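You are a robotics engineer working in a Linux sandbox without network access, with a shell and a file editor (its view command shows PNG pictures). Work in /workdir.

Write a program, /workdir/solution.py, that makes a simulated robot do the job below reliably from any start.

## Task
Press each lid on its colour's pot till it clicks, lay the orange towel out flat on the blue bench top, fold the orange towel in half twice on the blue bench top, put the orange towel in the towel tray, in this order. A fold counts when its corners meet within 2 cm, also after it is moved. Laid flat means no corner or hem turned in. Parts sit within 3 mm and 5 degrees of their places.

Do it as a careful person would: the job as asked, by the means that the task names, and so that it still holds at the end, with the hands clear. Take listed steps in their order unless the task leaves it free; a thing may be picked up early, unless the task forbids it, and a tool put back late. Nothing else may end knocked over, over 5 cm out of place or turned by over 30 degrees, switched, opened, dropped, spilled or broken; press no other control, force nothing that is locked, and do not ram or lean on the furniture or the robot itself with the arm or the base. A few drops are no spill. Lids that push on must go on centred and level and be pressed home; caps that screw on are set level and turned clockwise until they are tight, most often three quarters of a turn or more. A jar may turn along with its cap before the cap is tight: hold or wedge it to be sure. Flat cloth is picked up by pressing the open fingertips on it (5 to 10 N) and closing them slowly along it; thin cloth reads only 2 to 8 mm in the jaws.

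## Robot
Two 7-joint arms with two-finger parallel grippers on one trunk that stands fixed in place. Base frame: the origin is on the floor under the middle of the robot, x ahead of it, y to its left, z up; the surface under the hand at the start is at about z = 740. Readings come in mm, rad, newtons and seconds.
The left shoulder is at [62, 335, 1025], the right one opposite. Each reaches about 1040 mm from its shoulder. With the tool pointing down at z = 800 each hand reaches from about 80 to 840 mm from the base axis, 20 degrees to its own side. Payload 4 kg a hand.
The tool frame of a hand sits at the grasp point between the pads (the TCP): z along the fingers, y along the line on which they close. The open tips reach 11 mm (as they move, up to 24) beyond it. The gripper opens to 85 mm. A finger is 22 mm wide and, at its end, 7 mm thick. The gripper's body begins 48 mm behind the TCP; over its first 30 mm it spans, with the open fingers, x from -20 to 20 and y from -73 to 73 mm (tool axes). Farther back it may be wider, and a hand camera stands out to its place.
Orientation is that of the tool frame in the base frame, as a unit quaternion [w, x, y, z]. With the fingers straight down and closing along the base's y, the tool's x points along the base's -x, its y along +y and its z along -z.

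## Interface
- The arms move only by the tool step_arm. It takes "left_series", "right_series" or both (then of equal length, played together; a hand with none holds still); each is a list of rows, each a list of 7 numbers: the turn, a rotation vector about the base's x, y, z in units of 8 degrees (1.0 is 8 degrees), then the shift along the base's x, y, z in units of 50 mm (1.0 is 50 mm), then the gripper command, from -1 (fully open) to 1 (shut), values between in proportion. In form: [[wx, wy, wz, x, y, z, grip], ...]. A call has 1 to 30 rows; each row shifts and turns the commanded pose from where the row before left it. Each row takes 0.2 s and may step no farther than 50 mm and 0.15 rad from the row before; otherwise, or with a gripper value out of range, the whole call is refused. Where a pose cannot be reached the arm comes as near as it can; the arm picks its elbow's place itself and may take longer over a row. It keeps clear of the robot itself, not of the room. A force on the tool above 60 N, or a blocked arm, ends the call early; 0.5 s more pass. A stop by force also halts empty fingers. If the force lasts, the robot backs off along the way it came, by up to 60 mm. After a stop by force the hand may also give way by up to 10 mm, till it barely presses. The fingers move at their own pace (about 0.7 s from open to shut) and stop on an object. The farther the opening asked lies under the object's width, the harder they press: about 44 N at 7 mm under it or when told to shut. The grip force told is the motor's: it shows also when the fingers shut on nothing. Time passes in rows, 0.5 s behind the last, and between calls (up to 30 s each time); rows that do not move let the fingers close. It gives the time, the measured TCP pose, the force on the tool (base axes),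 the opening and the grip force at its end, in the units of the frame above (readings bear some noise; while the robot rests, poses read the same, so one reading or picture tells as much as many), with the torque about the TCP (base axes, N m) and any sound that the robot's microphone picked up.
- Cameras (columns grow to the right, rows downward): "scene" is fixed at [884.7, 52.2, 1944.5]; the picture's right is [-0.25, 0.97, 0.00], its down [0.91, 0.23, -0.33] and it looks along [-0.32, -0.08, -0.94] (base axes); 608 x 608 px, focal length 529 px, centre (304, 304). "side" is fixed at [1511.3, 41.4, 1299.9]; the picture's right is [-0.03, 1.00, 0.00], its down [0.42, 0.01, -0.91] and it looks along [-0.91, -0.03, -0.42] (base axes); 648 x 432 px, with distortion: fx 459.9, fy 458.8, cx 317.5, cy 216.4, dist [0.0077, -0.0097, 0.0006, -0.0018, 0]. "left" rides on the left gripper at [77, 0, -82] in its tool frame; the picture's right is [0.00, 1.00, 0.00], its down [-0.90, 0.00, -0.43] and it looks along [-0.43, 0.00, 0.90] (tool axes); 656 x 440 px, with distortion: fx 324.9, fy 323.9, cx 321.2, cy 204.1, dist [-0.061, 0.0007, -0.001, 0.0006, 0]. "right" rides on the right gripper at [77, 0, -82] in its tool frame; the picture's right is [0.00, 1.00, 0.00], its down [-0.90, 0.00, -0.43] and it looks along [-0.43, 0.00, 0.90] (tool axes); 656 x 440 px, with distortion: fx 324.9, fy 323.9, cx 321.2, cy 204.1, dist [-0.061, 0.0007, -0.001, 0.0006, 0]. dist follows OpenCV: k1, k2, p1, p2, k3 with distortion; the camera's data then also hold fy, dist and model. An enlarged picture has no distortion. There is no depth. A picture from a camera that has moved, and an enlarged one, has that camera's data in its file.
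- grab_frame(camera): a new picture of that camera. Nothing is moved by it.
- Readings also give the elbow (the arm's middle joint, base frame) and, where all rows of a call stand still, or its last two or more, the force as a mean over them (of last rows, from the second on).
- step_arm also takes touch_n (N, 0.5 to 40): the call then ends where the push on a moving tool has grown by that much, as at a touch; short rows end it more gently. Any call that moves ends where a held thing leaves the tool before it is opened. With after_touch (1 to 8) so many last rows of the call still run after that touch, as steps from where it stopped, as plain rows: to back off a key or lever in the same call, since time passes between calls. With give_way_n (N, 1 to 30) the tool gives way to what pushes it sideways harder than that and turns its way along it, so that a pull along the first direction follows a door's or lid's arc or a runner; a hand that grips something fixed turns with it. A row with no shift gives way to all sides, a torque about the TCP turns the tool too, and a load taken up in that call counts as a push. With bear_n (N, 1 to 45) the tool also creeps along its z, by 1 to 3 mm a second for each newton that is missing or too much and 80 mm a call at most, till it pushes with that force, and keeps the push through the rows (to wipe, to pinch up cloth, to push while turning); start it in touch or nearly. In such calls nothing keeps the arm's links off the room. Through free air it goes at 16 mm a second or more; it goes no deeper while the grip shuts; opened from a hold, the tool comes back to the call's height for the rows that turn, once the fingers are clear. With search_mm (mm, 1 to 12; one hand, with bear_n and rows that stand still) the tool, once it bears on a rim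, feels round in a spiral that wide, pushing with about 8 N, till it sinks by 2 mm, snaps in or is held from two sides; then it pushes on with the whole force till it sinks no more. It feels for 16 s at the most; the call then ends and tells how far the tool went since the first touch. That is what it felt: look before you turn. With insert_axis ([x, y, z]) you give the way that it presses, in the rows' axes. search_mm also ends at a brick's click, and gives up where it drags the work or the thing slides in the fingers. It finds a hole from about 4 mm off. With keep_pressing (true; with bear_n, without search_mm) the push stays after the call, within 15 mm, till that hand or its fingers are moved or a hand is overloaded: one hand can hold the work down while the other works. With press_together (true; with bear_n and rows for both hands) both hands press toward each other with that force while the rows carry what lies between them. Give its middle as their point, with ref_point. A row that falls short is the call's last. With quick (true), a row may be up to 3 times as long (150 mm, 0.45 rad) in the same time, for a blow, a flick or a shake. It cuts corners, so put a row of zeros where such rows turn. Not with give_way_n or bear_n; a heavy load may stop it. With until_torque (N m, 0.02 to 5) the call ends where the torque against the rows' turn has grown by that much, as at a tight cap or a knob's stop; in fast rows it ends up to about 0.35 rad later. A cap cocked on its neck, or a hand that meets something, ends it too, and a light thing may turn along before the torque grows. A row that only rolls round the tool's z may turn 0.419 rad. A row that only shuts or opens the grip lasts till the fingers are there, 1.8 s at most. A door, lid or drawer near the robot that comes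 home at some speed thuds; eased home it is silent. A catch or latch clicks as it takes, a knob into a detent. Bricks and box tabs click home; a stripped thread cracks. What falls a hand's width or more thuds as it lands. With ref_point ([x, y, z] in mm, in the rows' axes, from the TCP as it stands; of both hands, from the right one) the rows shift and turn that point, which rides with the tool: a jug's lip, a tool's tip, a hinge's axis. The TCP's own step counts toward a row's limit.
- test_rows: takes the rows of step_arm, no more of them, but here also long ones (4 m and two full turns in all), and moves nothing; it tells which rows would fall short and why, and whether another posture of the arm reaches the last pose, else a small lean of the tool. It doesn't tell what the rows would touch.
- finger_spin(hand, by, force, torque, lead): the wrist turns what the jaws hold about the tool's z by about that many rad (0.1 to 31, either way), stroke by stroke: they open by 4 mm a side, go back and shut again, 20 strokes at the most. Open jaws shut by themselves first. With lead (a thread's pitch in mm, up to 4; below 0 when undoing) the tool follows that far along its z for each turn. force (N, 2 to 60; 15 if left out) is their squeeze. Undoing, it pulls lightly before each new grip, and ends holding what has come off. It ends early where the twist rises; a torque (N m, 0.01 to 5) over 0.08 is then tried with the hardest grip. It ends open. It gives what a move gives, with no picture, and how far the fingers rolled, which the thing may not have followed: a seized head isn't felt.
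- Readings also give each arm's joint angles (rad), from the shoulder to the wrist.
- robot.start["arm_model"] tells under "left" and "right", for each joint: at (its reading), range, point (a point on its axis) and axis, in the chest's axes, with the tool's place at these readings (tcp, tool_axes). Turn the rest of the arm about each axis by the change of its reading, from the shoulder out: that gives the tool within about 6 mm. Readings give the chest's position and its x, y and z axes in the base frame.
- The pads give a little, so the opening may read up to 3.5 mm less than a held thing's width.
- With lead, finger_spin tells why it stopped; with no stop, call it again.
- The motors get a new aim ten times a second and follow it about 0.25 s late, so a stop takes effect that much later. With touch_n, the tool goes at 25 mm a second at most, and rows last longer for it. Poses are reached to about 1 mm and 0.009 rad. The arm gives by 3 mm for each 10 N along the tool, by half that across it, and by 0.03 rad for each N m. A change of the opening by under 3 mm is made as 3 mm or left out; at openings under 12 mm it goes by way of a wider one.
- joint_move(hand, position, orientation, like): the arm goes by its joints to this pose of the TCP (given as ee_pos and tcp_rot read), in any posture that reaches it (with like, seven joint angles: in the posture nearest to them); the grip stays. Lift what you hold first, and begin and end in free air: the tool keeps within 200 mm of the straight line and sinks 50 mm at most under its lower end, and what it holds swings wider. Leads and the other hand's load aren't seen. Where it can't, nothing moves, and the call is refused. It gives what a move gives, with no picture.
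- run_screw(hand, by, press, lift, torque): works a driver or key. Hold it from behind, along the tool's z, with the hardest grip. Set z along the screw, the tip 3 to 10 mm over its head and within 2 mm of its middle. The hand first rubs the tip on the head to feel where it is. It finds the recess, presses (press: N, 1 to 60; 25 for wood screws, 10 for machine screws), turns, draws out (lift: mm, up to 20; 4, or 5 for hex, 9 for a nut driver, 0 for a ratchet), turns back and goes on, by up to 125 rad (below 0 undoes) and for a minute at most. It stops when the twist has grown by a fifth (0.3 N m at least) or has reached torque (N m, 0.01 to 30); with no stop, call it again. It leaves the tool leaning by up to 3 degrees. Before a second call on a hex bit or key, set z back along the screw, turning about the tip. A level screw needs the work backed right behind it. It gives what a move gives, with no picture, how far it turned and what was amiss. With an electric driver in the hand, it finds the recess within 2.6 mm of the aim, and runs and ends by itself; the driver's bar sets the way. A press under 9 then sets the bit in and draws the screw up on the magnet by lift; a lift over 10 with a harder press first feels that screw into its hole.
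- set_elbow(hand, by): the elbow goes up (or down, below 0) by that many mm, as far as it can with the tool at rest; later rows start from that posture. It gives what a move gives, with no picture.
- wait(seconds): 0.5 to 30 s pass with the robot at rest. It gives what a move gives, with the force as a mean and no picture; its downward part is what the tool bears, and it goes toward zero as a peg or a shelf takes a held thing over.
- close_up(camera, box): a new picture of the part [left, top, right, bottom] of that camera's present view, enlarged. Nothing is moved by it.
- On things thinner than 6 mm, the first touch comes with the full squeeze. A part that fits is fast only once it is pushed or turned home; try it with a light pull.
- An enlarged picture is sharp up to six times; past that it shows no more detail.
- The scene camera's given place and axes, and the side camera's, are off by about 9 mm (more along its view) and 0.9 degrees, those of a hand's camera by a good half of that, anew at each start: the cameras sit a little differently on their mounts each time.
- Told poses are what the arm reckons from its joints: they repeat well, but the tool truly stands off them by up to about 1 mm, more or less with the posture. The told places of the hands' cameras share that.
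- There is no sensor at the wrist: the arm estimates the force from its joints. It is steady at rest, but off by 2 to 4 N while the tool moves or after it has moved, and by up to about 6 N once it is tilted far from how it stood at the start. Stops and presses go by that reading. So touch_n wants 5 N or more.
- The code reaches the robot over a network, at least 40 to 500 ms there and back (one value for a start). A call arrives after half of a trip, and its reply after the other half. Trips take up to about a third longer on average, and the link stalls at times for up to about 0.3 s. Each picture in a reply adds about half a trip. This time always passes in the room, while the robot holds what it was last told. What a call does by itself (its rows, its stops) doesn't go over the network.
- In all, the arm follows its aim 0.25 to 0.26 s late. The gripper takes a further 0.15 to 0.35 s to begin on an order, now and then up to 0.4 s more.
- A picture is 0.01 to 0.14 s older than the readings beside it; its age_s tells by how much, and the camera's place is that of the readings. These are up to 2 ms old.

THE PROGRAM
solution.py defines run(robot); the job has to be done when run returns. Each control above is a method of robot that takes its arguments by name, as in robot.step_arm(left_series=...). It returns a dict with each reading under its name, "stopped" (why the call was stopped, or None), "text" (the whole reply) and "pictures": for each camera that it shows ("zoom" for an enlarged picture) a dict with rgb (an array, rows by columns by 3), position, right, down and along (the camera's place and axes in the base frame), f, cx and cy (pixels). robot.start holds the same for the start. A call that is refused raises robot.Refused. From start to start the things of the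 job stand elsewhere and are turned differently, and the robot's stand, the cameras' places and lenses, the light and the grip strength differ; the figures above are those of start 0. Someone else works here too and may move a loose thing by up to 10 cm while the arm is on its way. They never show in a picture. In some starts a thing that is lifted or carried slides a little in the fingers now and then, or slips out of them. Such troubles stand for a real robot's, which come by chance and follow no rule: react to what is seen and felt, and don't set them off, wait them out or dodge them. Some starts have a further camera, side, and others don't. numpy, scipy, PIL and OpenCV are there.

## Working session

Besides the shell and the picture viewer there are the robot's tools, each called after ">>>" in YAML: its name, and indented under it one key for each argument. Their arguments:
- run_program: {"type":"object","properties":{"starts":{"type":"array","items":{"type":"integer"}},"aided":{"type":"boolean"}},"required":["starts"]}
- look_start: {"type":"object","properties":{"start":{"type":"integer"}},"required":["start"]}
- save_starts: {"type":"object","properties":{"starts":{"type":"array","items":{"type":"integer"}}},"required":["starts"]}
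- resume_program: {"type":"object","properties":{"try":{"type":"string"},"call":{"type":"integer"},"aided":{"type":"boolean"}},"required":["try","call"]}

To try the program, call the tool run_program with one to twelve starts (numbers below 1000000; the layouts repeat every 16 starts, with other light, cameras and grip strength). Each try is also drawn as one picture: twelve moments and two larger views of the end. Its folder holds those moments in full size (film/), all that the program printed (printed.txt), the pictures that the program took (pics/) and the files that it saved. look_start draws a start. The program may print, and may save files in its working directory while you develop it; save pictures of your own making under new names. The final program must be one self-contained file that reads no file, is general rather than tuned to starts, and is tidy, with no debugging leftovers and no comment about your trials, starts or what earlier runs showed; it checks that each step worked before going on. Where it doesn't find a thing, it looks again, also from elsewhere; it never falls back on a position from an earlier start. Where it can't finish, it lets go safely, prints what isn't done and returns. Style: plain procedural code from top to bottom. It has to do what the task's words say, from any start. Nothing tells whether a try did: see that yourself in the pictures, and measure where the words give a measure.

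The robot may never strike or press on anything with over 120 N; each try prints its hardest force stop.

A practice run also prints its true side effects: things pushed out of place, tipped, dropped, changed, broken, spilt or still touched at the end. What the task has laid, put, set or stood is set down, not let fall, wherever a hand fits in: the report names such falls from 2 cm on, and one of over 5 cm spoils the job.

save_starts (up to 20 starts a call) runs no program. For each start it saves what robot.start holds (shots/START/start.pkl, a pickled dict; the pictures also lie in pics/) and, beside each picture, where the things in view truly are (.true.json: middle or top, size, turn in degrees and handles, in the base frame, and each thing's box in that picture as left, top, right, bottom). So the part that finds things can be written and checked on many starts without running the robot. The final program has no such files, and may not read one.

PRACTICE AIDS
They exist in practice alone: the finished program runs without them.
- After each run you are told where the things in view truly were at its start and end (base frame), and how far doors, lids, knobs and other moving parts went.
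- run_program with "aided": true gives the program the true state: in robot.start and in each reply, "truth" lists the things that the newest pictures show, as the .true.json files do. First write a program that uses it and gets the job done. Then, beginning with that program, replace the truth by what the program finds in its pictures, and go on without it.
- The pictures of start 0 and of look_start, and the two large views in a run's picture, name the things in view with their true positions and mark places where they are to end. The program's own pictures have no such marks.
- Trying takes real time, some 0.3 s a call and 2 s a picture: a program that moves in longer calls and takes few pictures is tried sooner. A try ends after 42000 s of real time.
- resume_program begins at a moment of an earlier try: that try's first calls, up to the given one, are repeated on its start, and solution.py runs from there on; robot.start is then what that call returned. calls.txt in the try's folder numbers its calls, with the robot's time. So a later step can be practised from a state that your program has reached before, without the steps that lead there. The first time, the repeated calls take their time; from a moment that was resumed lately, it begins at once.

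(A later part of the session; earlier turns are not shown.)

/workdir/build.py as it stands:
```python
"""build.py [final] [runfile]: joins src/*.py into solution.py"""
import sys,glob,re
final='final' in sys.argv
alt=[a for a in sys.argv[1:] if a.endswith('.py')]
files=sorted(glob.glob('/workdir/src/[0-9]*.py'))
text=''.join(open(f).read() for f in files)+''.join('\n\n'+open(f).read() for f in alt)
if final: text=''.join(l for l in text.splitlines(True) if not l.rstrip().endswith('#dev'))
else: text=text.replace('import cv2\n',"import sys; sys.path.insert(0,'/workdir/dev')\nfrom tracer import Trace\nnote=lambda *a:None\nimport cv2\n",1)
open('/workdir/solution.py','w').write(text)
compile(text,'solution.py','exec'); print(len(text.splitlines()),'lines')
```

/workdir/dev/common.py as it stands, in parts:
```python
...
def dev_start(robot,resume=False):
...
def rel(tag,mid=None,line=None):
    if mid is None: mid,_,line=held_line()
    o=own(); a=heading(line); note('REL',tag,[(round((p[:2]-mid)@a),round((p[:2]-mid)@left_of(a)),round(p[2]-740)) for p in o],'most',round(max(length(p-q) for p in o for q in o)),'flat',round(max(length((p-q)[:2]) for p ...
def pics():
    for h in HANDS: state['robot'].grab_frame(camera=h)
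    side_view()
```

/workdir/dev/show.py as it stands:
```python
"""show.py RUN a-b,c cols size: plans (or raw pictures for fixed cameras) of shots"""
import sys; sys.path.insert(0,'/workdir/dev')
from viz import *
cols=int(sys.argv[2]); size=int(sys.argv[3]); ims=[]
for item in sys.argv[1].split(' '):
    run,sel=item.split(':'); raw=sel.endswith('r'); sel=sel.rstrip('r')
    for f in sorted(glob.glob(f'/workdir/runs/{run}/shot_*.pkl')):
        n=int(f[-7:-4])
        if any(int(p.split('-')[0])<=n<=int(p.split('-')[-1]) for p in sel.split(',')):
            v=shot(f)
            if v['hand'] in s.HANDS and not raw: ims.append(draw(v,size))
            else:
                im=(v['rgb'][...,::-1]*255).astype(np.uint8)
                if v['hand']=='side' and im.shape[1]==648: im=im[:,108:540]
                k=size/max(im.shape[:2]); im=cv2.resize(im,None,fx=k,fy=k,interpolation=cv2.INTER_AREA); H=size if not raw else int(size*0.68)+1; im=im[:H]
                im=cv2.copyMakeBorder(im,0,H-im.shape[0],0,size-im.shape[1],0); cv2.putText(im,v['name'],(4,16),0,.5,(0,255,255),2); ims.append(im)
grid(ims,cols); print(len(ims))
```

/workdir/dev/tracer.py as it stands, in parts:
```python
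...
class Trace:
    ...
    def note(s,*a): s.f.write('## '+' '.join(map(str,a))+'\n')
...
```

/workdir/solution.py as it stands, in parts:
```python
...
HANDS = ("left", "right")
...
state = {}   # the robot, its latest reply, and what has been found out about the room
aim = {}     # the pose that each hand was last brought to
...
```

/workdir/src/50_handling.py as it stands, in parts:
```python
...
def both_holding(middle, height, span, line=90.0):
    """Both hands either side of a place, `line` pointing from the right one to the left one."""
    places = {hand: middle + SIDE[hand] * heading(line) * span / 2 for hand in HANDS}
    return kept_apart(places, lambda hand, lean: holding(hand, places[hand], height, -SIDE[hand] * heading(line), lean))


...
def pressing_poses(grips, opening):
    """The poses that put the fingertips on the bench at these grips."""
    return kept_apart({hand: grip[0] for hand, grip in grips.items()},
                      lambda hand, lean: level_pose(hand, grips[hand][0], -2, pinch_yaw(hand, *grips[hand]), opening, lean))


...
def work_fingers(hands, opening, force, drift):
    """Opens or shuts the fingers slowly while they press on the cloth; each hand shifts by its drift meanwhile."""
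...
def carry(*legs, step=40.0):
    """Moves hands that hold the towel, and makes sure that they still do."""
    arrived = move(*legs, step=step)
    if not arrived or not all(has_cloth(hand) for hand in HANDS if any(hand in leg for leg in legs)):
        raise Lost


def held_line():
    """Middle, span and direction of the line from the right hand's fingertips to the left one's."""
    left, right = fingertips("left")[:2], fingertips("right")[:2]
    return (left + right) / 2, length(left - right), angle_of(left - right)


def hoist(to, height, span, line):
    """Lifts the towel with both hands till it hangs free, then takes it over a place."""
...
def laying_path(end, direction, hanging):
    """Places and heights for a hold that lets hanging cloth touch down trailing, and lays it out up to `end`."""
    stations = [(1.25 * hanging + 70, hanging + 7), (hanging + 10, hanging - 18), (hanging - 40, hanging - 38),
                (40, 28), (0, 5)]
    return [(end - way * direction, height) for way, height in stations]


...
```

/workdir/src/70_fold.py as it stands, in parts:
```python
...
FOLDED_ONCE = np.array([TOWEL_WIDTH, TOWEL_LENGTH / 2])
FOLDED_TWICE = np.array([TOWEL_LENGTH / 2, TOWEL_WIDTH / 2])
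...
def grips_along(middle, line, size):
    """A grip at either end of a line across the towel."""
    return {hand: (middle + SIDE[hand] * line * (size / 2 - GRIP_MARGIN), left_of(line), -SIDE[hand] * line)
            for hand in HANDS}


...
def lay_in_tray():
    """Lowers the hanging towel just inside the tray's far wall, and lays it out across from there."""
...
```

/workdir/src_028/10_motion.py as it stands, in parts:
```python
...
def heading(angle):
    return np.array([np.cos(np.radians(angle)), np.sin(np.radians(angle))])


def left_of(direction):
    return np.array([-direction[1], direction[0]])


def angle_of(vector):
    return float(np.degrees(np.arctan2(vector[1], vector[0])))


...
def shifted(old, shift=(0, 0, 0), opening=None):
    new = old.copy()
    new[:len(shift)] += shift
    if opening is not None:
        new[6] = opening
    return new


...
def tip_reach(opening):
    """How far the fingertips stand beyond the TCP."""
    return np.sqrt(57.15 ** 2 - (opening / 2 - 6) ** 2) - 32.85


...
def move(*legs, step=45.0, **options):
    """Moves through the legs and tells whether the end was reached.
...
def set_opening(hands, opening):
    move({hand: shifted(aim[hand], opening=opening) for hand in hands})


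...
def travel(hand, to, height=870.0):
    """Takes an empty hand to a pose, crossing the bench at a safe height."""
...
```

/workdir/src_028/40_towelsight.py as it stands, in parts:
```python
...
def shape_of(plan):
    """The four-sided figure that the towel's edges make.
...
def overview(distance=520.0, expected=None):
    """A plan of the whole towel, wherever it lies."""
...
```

View /workdir/v/a.png

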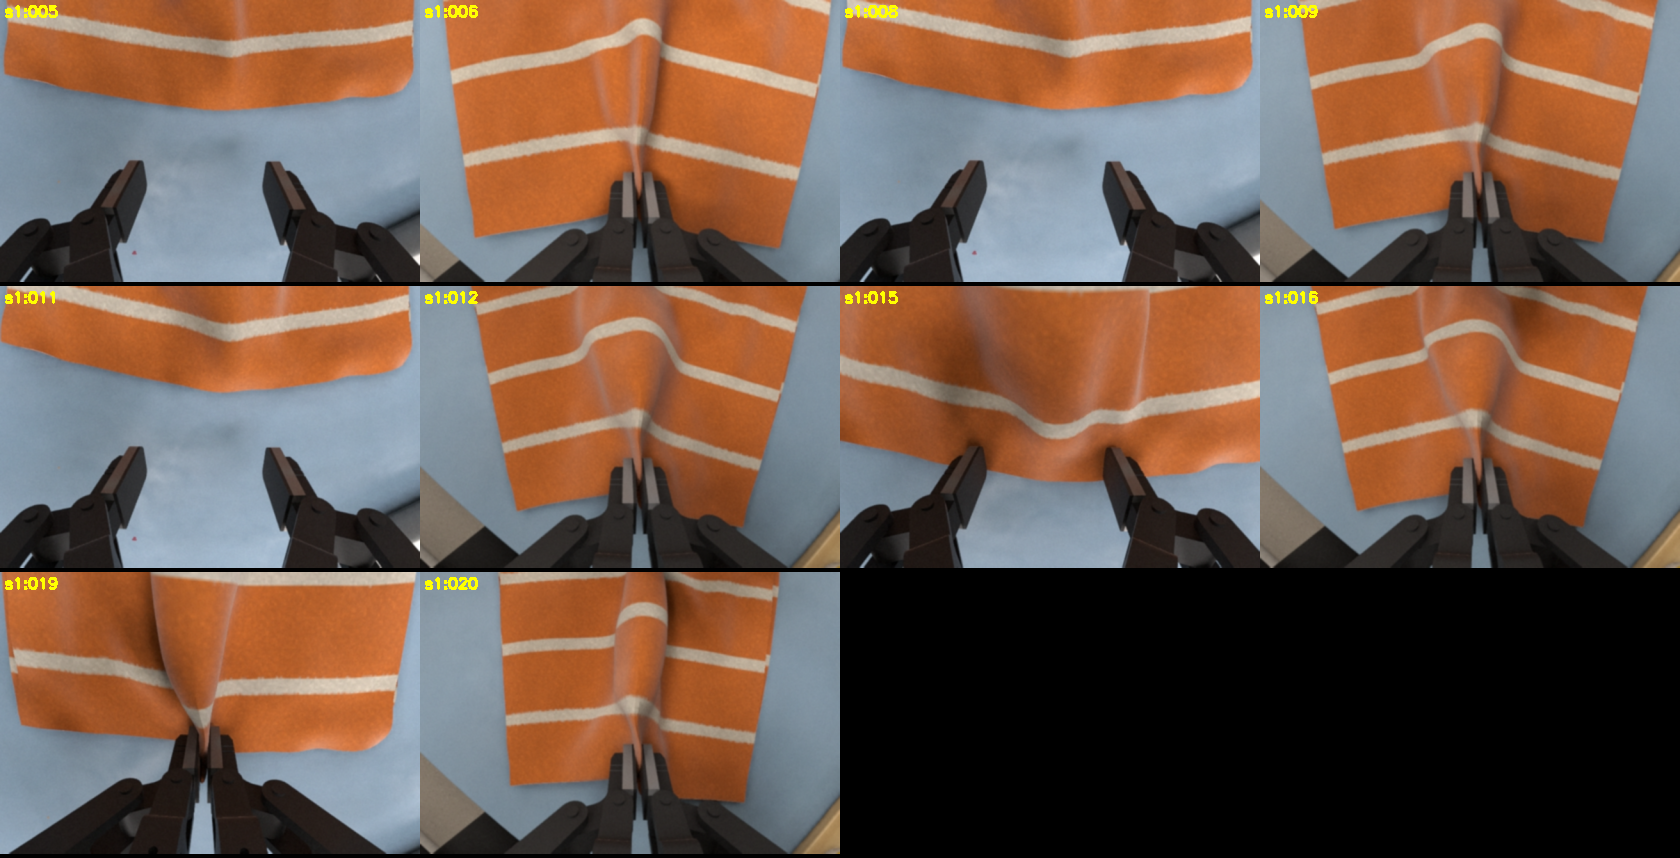

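```bash
cd /workdir; for n in 32 34 40 47; do echo == $n; awk '/STAGE fold1/{f=1} /STAGE fold2/{f=0} f' runs/028_start$n/trace.txt | grep -vE "lid \(|grab|snap|travel|undist" | grep -A3 -E "touch=6|work_fingers|hoist" | grep -vE "^--|!!" | sed 's/ q=.*//' | cut -c1-150; done
```

```text
== 32
293 step touch_down<pinch<fold_again left_=4 right=4 touch=6 t=498.1 real=6287
     l [544.6, -100.9, 765.8] F=[-2.1, -0.8, 1.6] w=40.5 g=0.3
     r [367.3, -100.3, 765.5] F=[-0.7, -1.6, 3.6] w=39.9 g=0.3
294 step work_fingers<pinch<fold_again left_=12 right=12 bear_=9 t=507.5 real=6629
     l [545.0, -102.6, 766.9] F=[-1.9, -0.3, 9.0] w=6.9 g=3.5
     r [368.8, -100.3, 767.5] F=[1.0, 0.5, 9.3] w=2.1 g=31.7
     towel [[564, -234, 749], [558, 30, 742], [555, 31, 741], [564, -237, 741]] open=0.45 top=761.0
295 step work_fingers<pinch<fold_again left_=12 right=12 bear_=6 t=510.9 real=6722
     l [545.6, -101.1, 765.4] F=[-2.5, 0.3, 6.4] w=39.9 g=0.1
     r [368.1, -100.3, 765.2] F=[0.5, 0.8, 7.0] w=40.5 g=0.0
     towel [[564, -244, 749], [562, 47, 742], [559, 47, 741], [565, -247, 741]] open=0.5 top=751.0
308 step touch_down<pinch<fold_again left_=4 right=4 touch=6 t=533.5 real=6868
     l [544.8, -98.3, 766.1] F=[-1.1, 0.7, 0.7] w=39.9 g=0.3
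     r [366.9, -101.6, 765.8] F=[0.7, 0.5, 1.7] w=40.5 g=0.4
309 step work_fingers<pinch<fold_again left_=12 right=12 bear_=9 t=542.9 real=7120
     l [546.6, -100.2, 767.1] F=[-1.9, -0.1, 9.2] w=6.3 g=7.4
     r [367.0, -100.6, 767.1] F=[0.0, -1.1, 9.3] w=6.3 g=6.2
     towel [[568, -231, 748], [564, 32, 742], [561, 32, 741], [569, -234, 741]] open=0.46 top=760.0
310 step carry<hoist<lay_folded left_=2 right=2 t=544.4 real=7156
     l [544.8, -97.7, 781.0] F=[-2.4, 0.0, -0.1] w=6.3 g=8.1
     r [367.0, -101.0, 783.9] F=[0.4, 0.7, 0.1] w=3.6 g=32.0
     towel [[567, -227, 748], [551, 35, 742], [549, 35, 741], [569, -230, 741]] open=0.44 top=776.0
311 step carry<hoist<lay_folded left_=9 right=9 t=547.1 real=7220
     l [540.8, -226.2, 925.4] F=[-2.6, -0.3, 0.6] w=6.3 g=6.3
     r [362.0, -230.5, 926.7] F=[0.9, -2.1, 0.4] w=3.6 g=31.8
     towel [[564, -225, 778], [549, -207, 771], [547, -207, 767], [563, -214, 765]] open=0.08 top=921.0
== 34
295 step touch_down<pinch<fold_again left_=4 right=4 touch=6 t=466.4 real=4456
     l [542.6, 37.7, 766.2] F=[-0.2, -1.4, 3.3] w=40.6 g=0.1
     r [364.0, 37.9, 765.7] F=[-0.3, 0.1, 1.1] w=40.0 g=0.0
296 step work_fingers<pinch<fold_again left_=12 right=12 bear_=9 t=474.8 real=4719
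     l [543.4, 36.6, 767.7] F=[-1.4, -1.7, 10.0] w=5.8 g=4.4
     r [366.5, 38.5, 767.0] F=[-0.8, -1.8, 9.4] w=6.7 g=5.7
     towel [[563, -97, 753], [568, 163, 744], [560, 169, 741], [562, -95, 742]] open=0.46 top=763.0
297 step carry<hoist<lay_folded left_=2 right=2 t=476.3 real=4756
     l [542.2, 38.1, 781.7] F=[0.7, -0.8, 1.2] w=2.6 g=29.9
     r [364.8, 36.9, 782.9] F=[-0.8, 0.1, 0.2] w=3.5 g=29.0
     towel [[563, -93, 754], [551, 172, 744], [540, 184, 741], [562, -94, 742]] open=0.46 top=774.0
298 step carry<hoist<lay_folded left_=9 right=9 t=479.4 real=4851
     l [541.5, -92.2, 925.6] F=[-0.6, -0.4, 0.4] w=2.6 g=29.9
     r [364.7, -92.1, 925.1] F=[-0.1, -0.4, 0.9] w=3.5 g=29.9
     towel [[558, -111, 768], [536, -75, 770], [405, -1, 741], [416, -137, 742]] open=0.14 top=916.0
== 40
315 step touch_down<pinch<fold_again left_=4 right=4 touch=6 t=641.0 real=7927
     l [543.9, -143.4, 765.8] F=[0.1, 1.1, 0.3] w=40.3 g=0.3
     r [365.9, -143.3, 765.6] F=[0.2, 0.7, 1.5] w=40.0 g=0.3
316 step work_fingers<pinch<fold_again left_=12 right=12 bear_=9 t=650.3 real=8093
     l [544.6, -145.0, 766.8] F=[1.7, 1.2, 8.1] w=3.9 g=5.5
     r [367.2, -142.6, 767.2] F=[1.0, 1.5, 9.4] w=6.4 g=11.5
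     towel [[566, -278, 744], [567, -17, 742], [561, -9, 741], [562, -276, 741]] open=0.46 top=762.0
317 step carry<hoist<lay_folded left_=2 right=2 t=651.9 real=8123
     l [544.0, -143.0, 781.7] F=[-0.3, 2.5, 1.6] w=2.5 g=40.8
     r [366.0, -142.9, 783.4] F=[0.6, 0.8, -0.9] w=3.6 g=41.1
     towel [[566, -275, 744], [554, -11, 742], [547, -1, 741], [562, -275, 741]] open=0.44 top=775.0
318 step carry<hoist<lay_folded left_=9 right=9 t=655.4 real=8188
     l [537.8, -266.8, 925.1] F=[-0.1, 1.3, -0.5] w=2.5 g=41.2
     r [362.0, -272.4, 926.4] F=[2.6, 0.9, -0.5] w=3.6 g=41.0
     towel [[561, -285, 774], [536, -272, 773], [424, -197, 742], [469, -251, 741]] open=0.13 top=920.0
== 47
267 step touch_down<pinch<fold_again left_=4 right=4 touch=6 t=527.4 real=5350
     l [542.5, -68.0, 765.1] F=[0.5, -0.7, 2.5] w=40.9 g=0.3
     r [365.0, -69.5, 765.7] F=[0.4, -0.5, 2.5] w=40.0 g=0.5
268 step work_fingers<pinch<fold_again left_=12 right=12 bear_=9 t=535.9 real=5593
     l [544.4, -70.0, 766.5] F=[-1.6, 0.2, 8.5] w=4.9 g=3.8
     r [367.1, -68.3, 766.8] F=[-0.1, -1.7, 9.8] w=7.5 g=9.7
     towel [[563, -202, 756], [569, 56, 742], [567, 63, 741], [566, -201, 742]] open=0.45 top=763.0
269 step carry<hoist<lay_folded left_=2 right=2 t=537.7 real=5674
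     l [542.4, -67.7, 779.9] F=[-1.6, -0.9, -1.5] w=2.3 g=27.9
     r [366.3, -69.6, 783.2] F=[-0.3, -0.3, 0.3] w=6.1 g=5.4
     towel [[563, -199, 756], [565, 63, 742], [562, 71, 742], [566, -201, 742]] open=0.47 top=774.0
270 step carry<hoist<lay_folded left_=10 right=10 t=540.6 real=5811
     l [540.2, -195.1, 925.1] F=[-0.4, -0.5, 0.9] w=2.3 g=28.2
     r [362.3, -197.8, 925.8] F=[-1.1, -0.1, 0.2] w=6.1 g=5.1
     towel [[564, -230, 776], [558, -200, 771], [471, -116, 742], [463, -235, 742]] open=0.13 top=917.0
```

```bash
cd /workdir; grep -E "REL|^1[0-9] step|^[789] step" runs/029_start1/trace.txt | cut -c1-220; python3 dev/show.py '029_start1:14-18r' 2 600
```

```text
7 step touch_down left_=4 right=4 touch=6 t=274.8 real=83
## REL down [(106, 146, 4), (105, -140, 14), (106, -148, 1), (104, 149, 3)] most 297 flat 297 top 754.0 [(24.5, 0.1, 3.6), (23.9, 0.1, 2.9)]
8 step close_on left_=6 right=6 bear_=9 t=282.2 real=294
## REL closed [(106, 134, 1), (101, -133, 15), (103, -142, 1), (101, 145, 3)] most 287 flat 287 top 756.0 [(7.9, 26.7, 9.2), (1.3, 19.4, 9.2)]
9 step  left_=1 right=1 t=283.0 real=319
## REL up 2 [(106, 132, 1), (101, -133, 15), (103, -141, 1), (101, 145, 3)] most 286 flat 286 top 757.0 [(7.9, 26.9, 6.2), (1.3, 19.0, 7.8)]
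10 step  left_=1 right=1 t=283.8 real=341
## REL up 2 [(108, 130, 2), (100, -133, 15), (103, -141, 1), (102, 143, 3)] most 285 flat 285 top 757.0 [(7.9, 26.3, 3.6), (1.3, 19.0, 4.8)]
11 step  left_=1 right=1 t=284.6 real=367
## REL up 2 [(112, 129, 2), (102, -130, 14), (103, -142, 1), (104, 144, 2)] most 286 flat 286 top 757.0 [(7.9, 25.9, 1.8), (1.3, 19.0, 0.8)]
12 step  left_=1 right=1 t=285.4 real=393
## REL up 3 [(111, 129, 2), (100, -133, 14), (101, -144, 1), (105, 143, 2)] most 288 flat 288 top 757.0 [(2.9, 5.9, 2.6), (1.3, 18.7, 0.1)]
13 step  left_=1 right=1 t=286.3 real=412
## REL up 8 [(110, 130, 2), (99, -131, 14), (99, -144, 1), (105, 145, 2)] most 289 flat 289 top 763.0 [(2.3, 5.1, 0.5), (1.3, 19.5, -0.5)]
16 step  left_=7 right=7 t=288.8 real=468
## REL hanging [(109, 10, 28), (97, -21, 32), (-10, -97, 1), (6, 96, 1)] most 194 flat 194 top 914.0 [(2.3, 5.6, 1.8), (1.3, 19.0, -0.6)]
4
```

View /workdir/v/a.png

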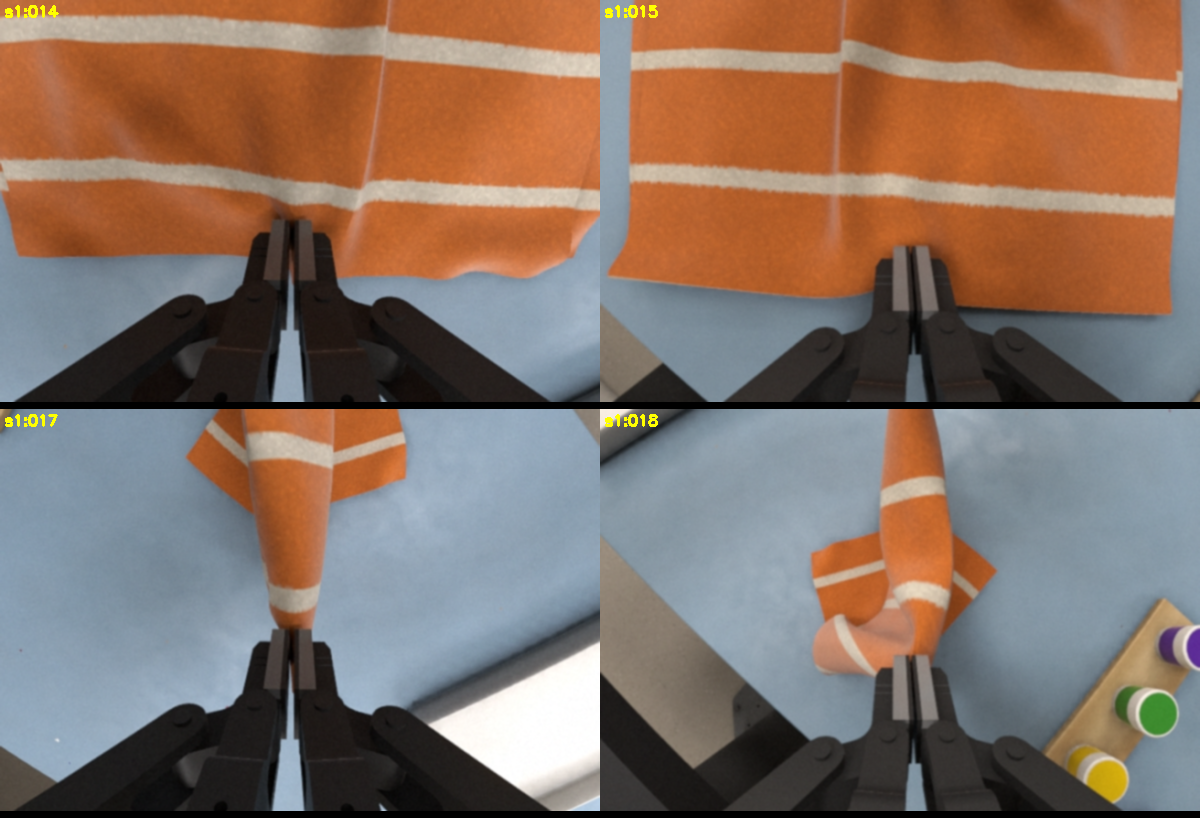

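```bash
cd /workdir; cat > dev/exp12.py <<'E'
OPENING, OFFSET, FORCE = 40, -2, 9
def run(robot):
    dev_start(robot,True)
    centre,along=np.array([519.7,17.0]),heading(-50.2)
    line=left_of(along)
    grips=grips_along(centre+OFFSET*left_of(line),line,FOLDED_ONCE[1])
    poses=pressing_poses(grips,OPENING)
    move({h:shifted(poses[h],[0,0,130]) for h in HANDS},{h:shifted(poses[h],[0,0,14]) for h in HANDS})
    move(poses,step=5,touch_n=6); rel('down')
    work_fingers(HANDS,0,FORCE,{}); rel('closed')
    for up in (3,2,2,5):
        move({h:shifted(aim[h],[0,0,up]) for h in HANDS},step=2); rel(f'up {up}')
    pics()
    for hand,(place,closing,lead) in grips.items(): state["twist"][hand]=angle_of(lead)-aim[hand][5]
    mid,span,ln=held_line()
    move(both_holding(mid,175,span,ln),step=25); rel('hanging'); pics()
E
python3 build.py dev/common.py dev/exp12.py
```

```text
1472 lines
```

>>> resume_program:
  try: "022_start1"
  call: 103
  aided: true

```text
start 1: the program ran to its end; ended at 286 s after 12 calls; force stops 0; side effects: cu towel is still touched; picture: runs/036_start1/film.png
truly, at the start (base frame, mm): red pot lid middle [498.0, -451.0, 746.0], turned -143.0 degrees; yellow pot lid middle [761.0, -437.0, 746.0], turned 164.0 degrees; green pot lid middle [372.0, -310.0, 746.0], turned 126.0 degrees; purple pot lid middle [460.0, -354.0, 746.0], turned -104.0 degrees; orange towel middle [543.0, 25.0, 758.0], its own corners [[528.0, -24.0, 741.0], [603.0, -65.0, 762.0], [643.0, 60.0, 741.0], [446.0, 154.0, 741.0]], 26% lying open; blue bench top top [680.0, 50.0, 740.0], turned -90.0 degrees; tray top [537.0, 434.0, 744.0], turned -109.0 degrees; towel tray middle [537.0, 434.0, 757.0], turned -109.0 degrees
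truly, at the end (base frame, mm): red pot lid middle [498.0, -451.0, 746.0], turned -143.0 degrees; yellow pot lid middle [761.0, -437.0, 746.0], turned 164.0 degrees; green pot lid middle [372.0, -310.0, 746.0], turned 126.0 degrees; purple pot lid middle [460.0, -354.0, 746.0], turned -104.0 degrees; orange towel middle [524.0, 16.0, 852.0], its own corners [[591.0, 89.0, 783.0], [606.0, 61.0, 787.0], [601.0, 83.0, 777.0], [598.0, 81.0, 780.0]], 8% lying open; blue bench top top [680.0, 50.0, 740.0], turned -90.0 degrees; tray top [537.0, 434.0, 744.0], turned -109.0 degrees; towel tray middle [537.0, 434.0, 757.0], turned -109.0 degrees
```

```bash
cd /workdir; grep -vE "lid \(|^     [lr] |^     towel|grab" runs/036_start1/trace.txt | cut -c1-240; python3 dev/show.py '036_start1:1-99r' 2 600
```

```text
1 step  left_=16 right=16 t=267.4 real=16
2 step  left_=3 right=3 touch=6 t=268.9 real=34
     !! stopped in row 3 (right hand): the force on the tool changed by as much as was asked; the commanded pose now lies on the row's line, as far along as the tool got
## REL down [(105, 149, 4), (107, -137, 14), (108, -145, 1), (103, 152, 3)] most 297 flat 297 top 754.0 [(40.0, 0.2, 1.9), (40.3, 0.3, 1.1)]
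3 step work_fingers left_=10 right=10 bear_=9 t=279.2 real=146
## REL closed [(106, 133, 4), (101, -128, 13), (103, -134, 1), (104, 135, 4)] most 269 flat 269 top 764.0 [(6.5, 14.5, 8.2), (3.2, 14.2, 9.2)]
4 step  left_=2 right=2 t=280.3 real=159
## REL up 3 [(107, 132, 4), (100, -128, 13), (103, -134, 1), (104, 134, 4)] most 269 flat 269 top 764.0 [(6.5, 14.7, 5.2), (3.2, 13.6, 6.1)]
5 step  left_=1 right=1 t=281.1 real=170
## REL up 2 [(107, 131, 4), (100, -129, 13), (103, -135, 1), (105, 134, 4)] most 269 flat 269 top 764.0 [(6.5, 14.9, 2.5), (3.2, 13.3, 3.2)]
6 step  left_=1 right=1 t=282.0 real=182
## REL up 2 [(107, 132, 4), (98, -129, 13), (101, -135, 1), (106, 133, 4)] most 268 flat 268 top 762.0 [(6.5, 14.6, 0.0), (2.9, 11.7, 0.6)]
7 step  left_=3 right=3 t=283.2 real=200
## REL up 5 [(107, 131, 4), (99, -129, 14), (102, -135, 1), (105, 133, 4)] most 268 flat 268 top 768.0 [(6.5, 15.0, -0.9), (2.0, 9.6, 1.2)]
10 step  left_=7 right=7 t=285.8 real=236
## REL hanging [(100, 7, 44), (92, -26, 49), (104, -5, 39), (100, -4, 41)] most 35 flat 34 top 933.0 [(5.9, 14.3, 1.0), (2.0, 9.5, 1.4)]
4
```

View /workdir/v/a.png

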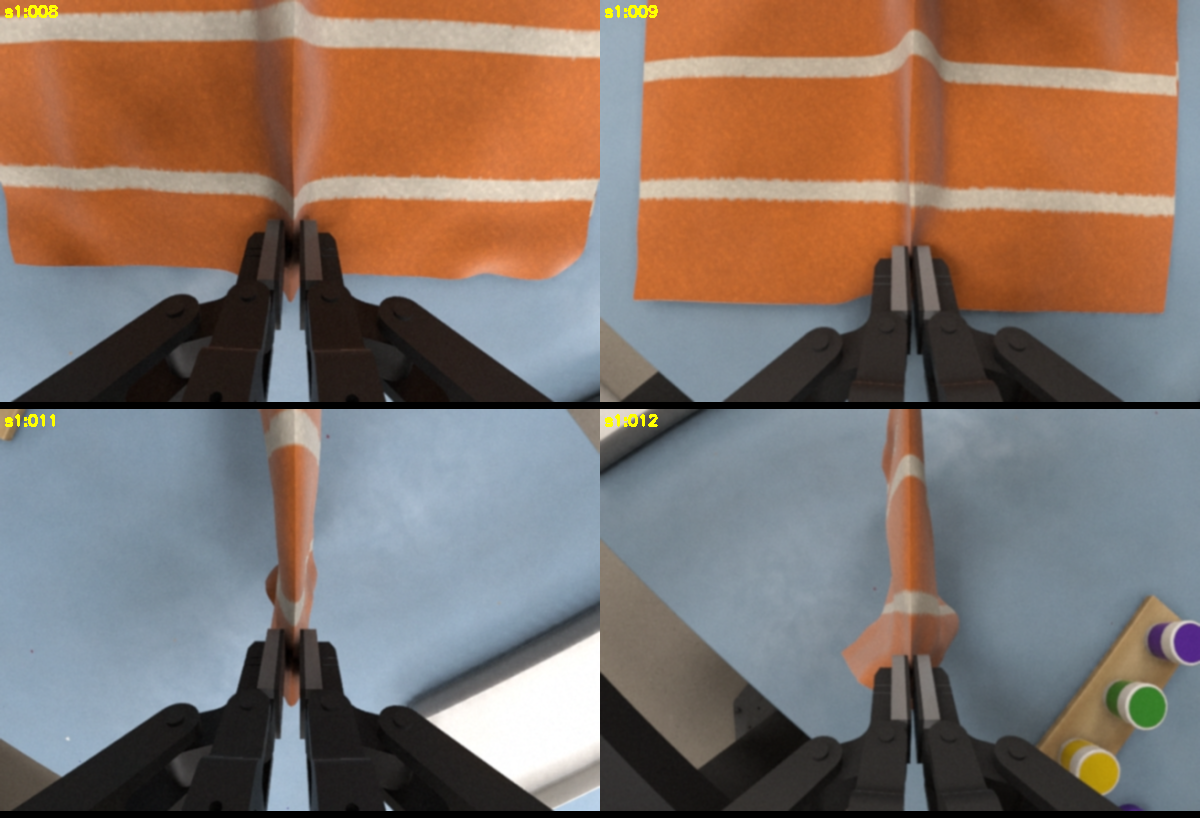

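```bash
cd /workdir; cat > dev/exp14.py <<'E'
OFFSET = 4
def run(robot):
    dev_start(robot,True)
    centre,along=np.array([519.7,17.0]),heading(-50.2)
    line=left_of(along)
    grips=grips_along(centre+OFFSET*left_of(line),line,FOLDED_ONCE[1])
    poses=pressing_poses(grips,40)
    move({h:shifted(poses[h],[0,0,130]) for h in HANDS},{h:shifted(poses[h],[0,0,14]) for h in HANDS})
    move(poses,step=5,touch_n=6); rel('down')
    work_fingers(HANDS,0,9,{}); rel('closed')
    move({h:shifted(aim[h],[0,0,15]) for h in HANDS},step=2.5); rel('up')
    set_opening(HANDS,44); rel('opened'); pics()
    move(pressing_poses(grips,44),step=5,touch_n=6); rel('down')
    work_fingers(HANDS,0,7,{}); rel('closed')
    move({h:shifted(aim[h],[0,0,12]) for h in HANDS},step=3); rel('up'); pics()
    for hand,(place,closing,lead) in grips.items(): state["twist"][hand]=angle_of(lead)-aim[hand][5]
    span=held_line()[1]; end=np.array([centre[0], state["middle"] + 90]); d=heading(90)
    path=laying_path(end,d,125); path[-1]=(end,8)
    hoist(path[0][0],150,span,0); rel('hanging')
    carry(both_holding(*path[0], span, 0), {"rows": 3}, step=20)
    carry(*[both_holding(*station, span, 0) for station in path[1:]], step=20); rel('laid')
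    held={h:aim[h] for h in HANDS}
    move(*[{h:shifted(held[h],[0,way,rise],op) for h in HANDS} for way,rise,op in((3,0,10),(6,1,20),(8,2,30),(8,10,30),(8,30,30),(8,55,30))]); rel('released'); pics()
    plan=overview(400, np.array([centre[0], state["middle"] + 35])); shape=shape_of(plan)
    outward = left_of(shape["along"])
    grips = grips_along(shape["centre"] + (shape["sizes"][1] / 2 - 10) * outward, shape["along"], FOLDED_TWICE[0])
    note('grips',grips,held)
    poses={h:shifted(at,[0,0,9]) for h,at in pressing_poses(grips,40).items()}
    for h in HANDS: travel(h,shifted(poses[h],[0,0,45]),height=poses[h][2]+90)
    move(poses,step=10); rel('down'); pics()
    move(*[{h:shifted(poses[h],[0.1*k,0,tip_reach(w)-tip_reach(40)],w) for h in HANDS} for k,w in enumerate((32,24,16,8,0),1)],{'rows':2}); rel('closed')
    for hand,(place,closing,lead) in grips.items(): state["twist"][hand]=angle_of(lead)-aim[hand][5]
    move({h:shifted(aim[h],[0,0,12]) for h in HANDS},step=4); rel('up'); pics()
    lay_in_tray(); rel('released'); pics()
    shape_of(overview(400, state["tray"][0]))
E
python3 build.py dev/common.py dev/exp14.py
```

```text
1491 lines
```

>>> resume_program:
  try: "022_start1"
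  call: 103
  aided: true

```text
start 1: the program ran to its end; ended at 360 s after 43 calls; force stops 0; side effects: none; picture: runs/037_start1/film.png
truly, at the start (base frame, mm): red pot lid middle [498.0, -451.0, 746.0], turned -143.0 degrees; yellow pot lid middle [761.0, -437.0, 746.0], turned 164.0 degrees; green pot lid middle [372.0, -310.0, 746.0], turned 126.0 degrees; purple pot lid middle [460.0, -354.0, 746.0], turned -104.0 degrees; orange towel middle [543.0, 25.0, 758.0], its own corners [[528.0, -24.0, 741.0], [603.0, -65.0, 762.0], [643.0, 60.0, 741.0], [446.0, 154.0, 741.0]], 26% lying open; blue bench top top [680.0, 50.0, 740.0], turned -90.0 degrees; tray top [537.0, 434.0, 744.0], turned -109.0 degrees; towel tray middle [537.0, 434.0, 757.0], turned -109.0 degrees
truly, at the end (base frame, mm): red pot lid middle [498.0, -451.0, 746.0], turned -143.0 degrees; yellow pot lid middle [761.0, -437.0, 746.0], turned 164.0 degrees; green pot lid middle [372.0, -310.0, 746.0], turned 126.0 degrees; purple pot lid middle [460.0, -354.0, 746.0], turned -104.0 degrees; orange towel middle [532.0, 432.0, 749.0], its own corners [[653.0, 465.0, 746.0], [626.0, 451.0, 746.0], [643.0, 475.0, 745.0], [654.0, 471.0, 745.0]], 27% lying open; blue bench top top [680.0, 50.0, 740.0], turned -90.0 degrees; tray top [536.0, 433.0, 744.0], turned -109.0 degrees; towel tray middle [536.0, 433.0, 757.0], turned -109.0 degrees
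```

```bash
cd /workdir; grep -vE "lid \(|^     [lr] |^     towel|grab" runs/037_start1/trace.txt | cut -c1-240; python3 dev/show.py '037_start1:1-99r' 4 450
```

```text
1 step  left_=16 right=16 t=267.2 real=10
2 step  left_=3 right=3 touch=6 t=268.8 real=23
     !! stopped in row 3 (right hand): the force on the tool changed by as much as was asked; the commanded pose now lies on the row's line, as far along as the tool got
## REL down [(105, 143, 4), (106, -144, 14), (108, -151, 1), (103, 144, 4)] most 296 flat 296 top 754.0 [(40.0, 0.5, 2.2), (40.3, 0.0, 1.7)]
3 step work_fingers left_=10 right=10 bear_=9 t=278.2 real=177
## REL closed [(104, 128, 4), (106, -126, 13), (109, -133, 1), (103, 130, 4)] most 263 flat 263 top 761.0 [(4.0, 6.4, 10.2), (2.0, 36.7, 8.9)]
4 step  left_=6 right=6 t=280.0 real=206
## REL up [(102, 130, 4), (105, -128, 14), (107, -134, 1), (101, 131, 4)] most 266 flat 266 top 769.0 [(3.6, 6.1, -0.9), (2.0, 37.0, 1.2)]
5 step set_opening left_=1 right=1 t=282.0 real=224
## REL opened [(103, 131, 4), (105, -131, 14), (108, -138, 1), (104, 132, 2)] most 270 flat 270 top 769.0 [(43.6, 0.1, -0.9), (43.9, 0.1, 0.5)]
8 step  left_=4 right=4 touch=6 t=284.0 real=243
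     !! stopped in row 4 (right hand): the force on the tool changed by as much as was asked; the commanded pose now lies on the row's line, as far along as the tool got
## REL down [(102, 132, 4), (106, -132, 14), (109, -138, 1), (103, 133, 2)] most 271 flat 271 top 767.0 [(43.6, 0.3, 0.3), (43.9, 0.2, 2.4)]
9 step work_fingers left_=11 right=11 bear_=7 t=293.4 real=370
## REL closed [(103, 112, 3), (111, -102, 12), (114, -109, 1), (103, 117, 2)] most 226 flat 226 top 777.0 [(4.0, 37.0, 7.9), (4.3, 10.2, 7.7)]
10 step  left_=4 right=4 t=294.8 real=392
## REL up [(103, 111, 3), (110, -103, 13), (114, -111, 1), (104, 116, 2)] most 226 flat 226 top 783.0 [(4.0, 36.5, 0.2), (4.0, 9.4, 0.1)]
13 step carry<hoist left_=2 right=2 t=296.2 real=417
14 step carry<hoist left_=13 right=13 t=299.5 real=472
## REL hanging [(98, 4, 36), (104, -34, 48), (115, -3, 41), (101, -5, 34)] most 40 flat 38 top 923.0 [(4.0, 36.6, 1.1), (4.0, 9.2, -0.4)]
15 step carry left_=4 right=4 t=301.0 real=493
16 step carry left_=15 right=15 t=305.1 real=558
## REL laid [(108, -92, 2), (109, -108, 15), (118, -106, 2), (109, -105, 1)] most 21 flat 17 top 782.0 [(4.0, 37.7, 8.7), (4.0, 9.0, 1.8)]
17 step  left_=6 right=6 t=306.9 real=583
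## REL released [(106, -106, 2), (107, -123, 16), (115, -122, 4), (107, -119, 1)] most 22 flat 18 top 766.0 [(30.1, 0.2, 1.2), (30.1, 0.1, -0.4)]
20 step travel<park<look_down right=17 t=311.3 real=596
21 step travel<look<look_down left_=13 t=314.5 real=602
22 step snap<look<look_down left_=1 t=315.3 real=604
## REPORT overview hems 22 9 sides 13 14 diag 18 16 top 766.0 open 0.26 [[626, 18, 2], [627, 1, 16], [635, 2, 4], [627, 5, 1]]
## shape [526.  70.] -1 [213.8 146. ] [8.9 5.7] [ 1.6 11.6  2.3  5.9] 1.8
## grips {'left': (array([613.15244518, 131.68787764]), array([0.01055842, 0.99994426]), array([-0.99994426,  0.01055842])), 'right': (array([440.16208849, 133.51448481]), array([0.01055842, 0.99994426]), array([ 0.99994426, -0.01055842]))}
       -4.52504592e-01,  1.80583977e+01,  0.00000000e+00]), 'right': array([ 4.23200000e+02,  1.15400000e+02,  7.74200000e+02,  2.97966896e+01,
       -1.70187242e-01,  1.80237249e+02,  0.00000000e+00])}
24 step travel left_=16 t=319.6 real=613
25 step travel right=17 t=323.8 real=620
26 step  left_=5 right=5 t=325.4 real=627
## REL down [(100, -114, 2), (101, -131, 16), (109, -129, 4), (101, -127, 1)] most 22 flat 18 top 763.0 [(39.6, 0.1, 2.5), (40.3, 0.1, 0.5)]
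29 step  left_=7 right=7 t=333.7 real=752
## REL closed [(96, -118, 3), (90, -130, 18), (98, -134, 8), (97, -130, 4)] most 20 flat 16 top 767.0 [(4.3, 37.1, 3.5), (3.2, 37.0, 2.6)]
30 step  left_=3 right=3 t=334.9 real=773
## REL up [(95, -117, 3), (88, -128, 19), (95, -132, 9), (95, -128, 6)] most 21 flat 15 top 778.0 [(4.3, 37.0, 0.6), (2.9, 36.7, -1.1)]
33 step carry<hoist<lay_in_tray left_=2 right=2 t=336.4 real=797
34 step carry<hoist<lay_in_tray left_=18 right=18 t=341.3 real=869
## REPORT hanging hems 29 3 sides 11 23 diag 11 23 top 943.0 open 0.07 [[643, 494, 50], [635, 468, 59], [646, 484, 47], [648, 484, 49]]
35 step carry<lay_in_tray left_=5 right=5 t=343.7 real=896
36 step carry<lay_in_tray left_=16 right=16 t=347.5 real=954
## REPORT laid hems 40 12 sides 3 30 diag 11 40 top 773.0 open 0.25 [[652, 482, 7], [625, 453, 6], [642, 478, 5], [654, 481, 5]]
37 step leave_crease<lay_in_tray left_=8 right=8 t=349.8 real=983
## REL released [(101, 154, 6), (80, 132, 6), (88, 160, 5), (100, 160, 5)] most 34 flat 34 top 764.0 [(30.1, 0.0, 0.4), (29.5, 0.1, -0.4)]
40 step travel<park<look_down right=22 t=355.9 real=999
41 step travel<look<look_down left_=13 t=359.1 real=1007
42 step snap<look<look_down left_=1 t=359.9 real=1009
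## REPORT overview hems 30 12 sides 6 29 diag 14 34 top 764.0 open 0.27 [[653, 465, 6], [626, 451, 6], [643, 475, 5], [654, 471, 5]]
## shape [533. 433.] -18 [216.5 158. ] [5.2 7.5] [9.5 3.4 7.1 1.5] 2.1
14
```

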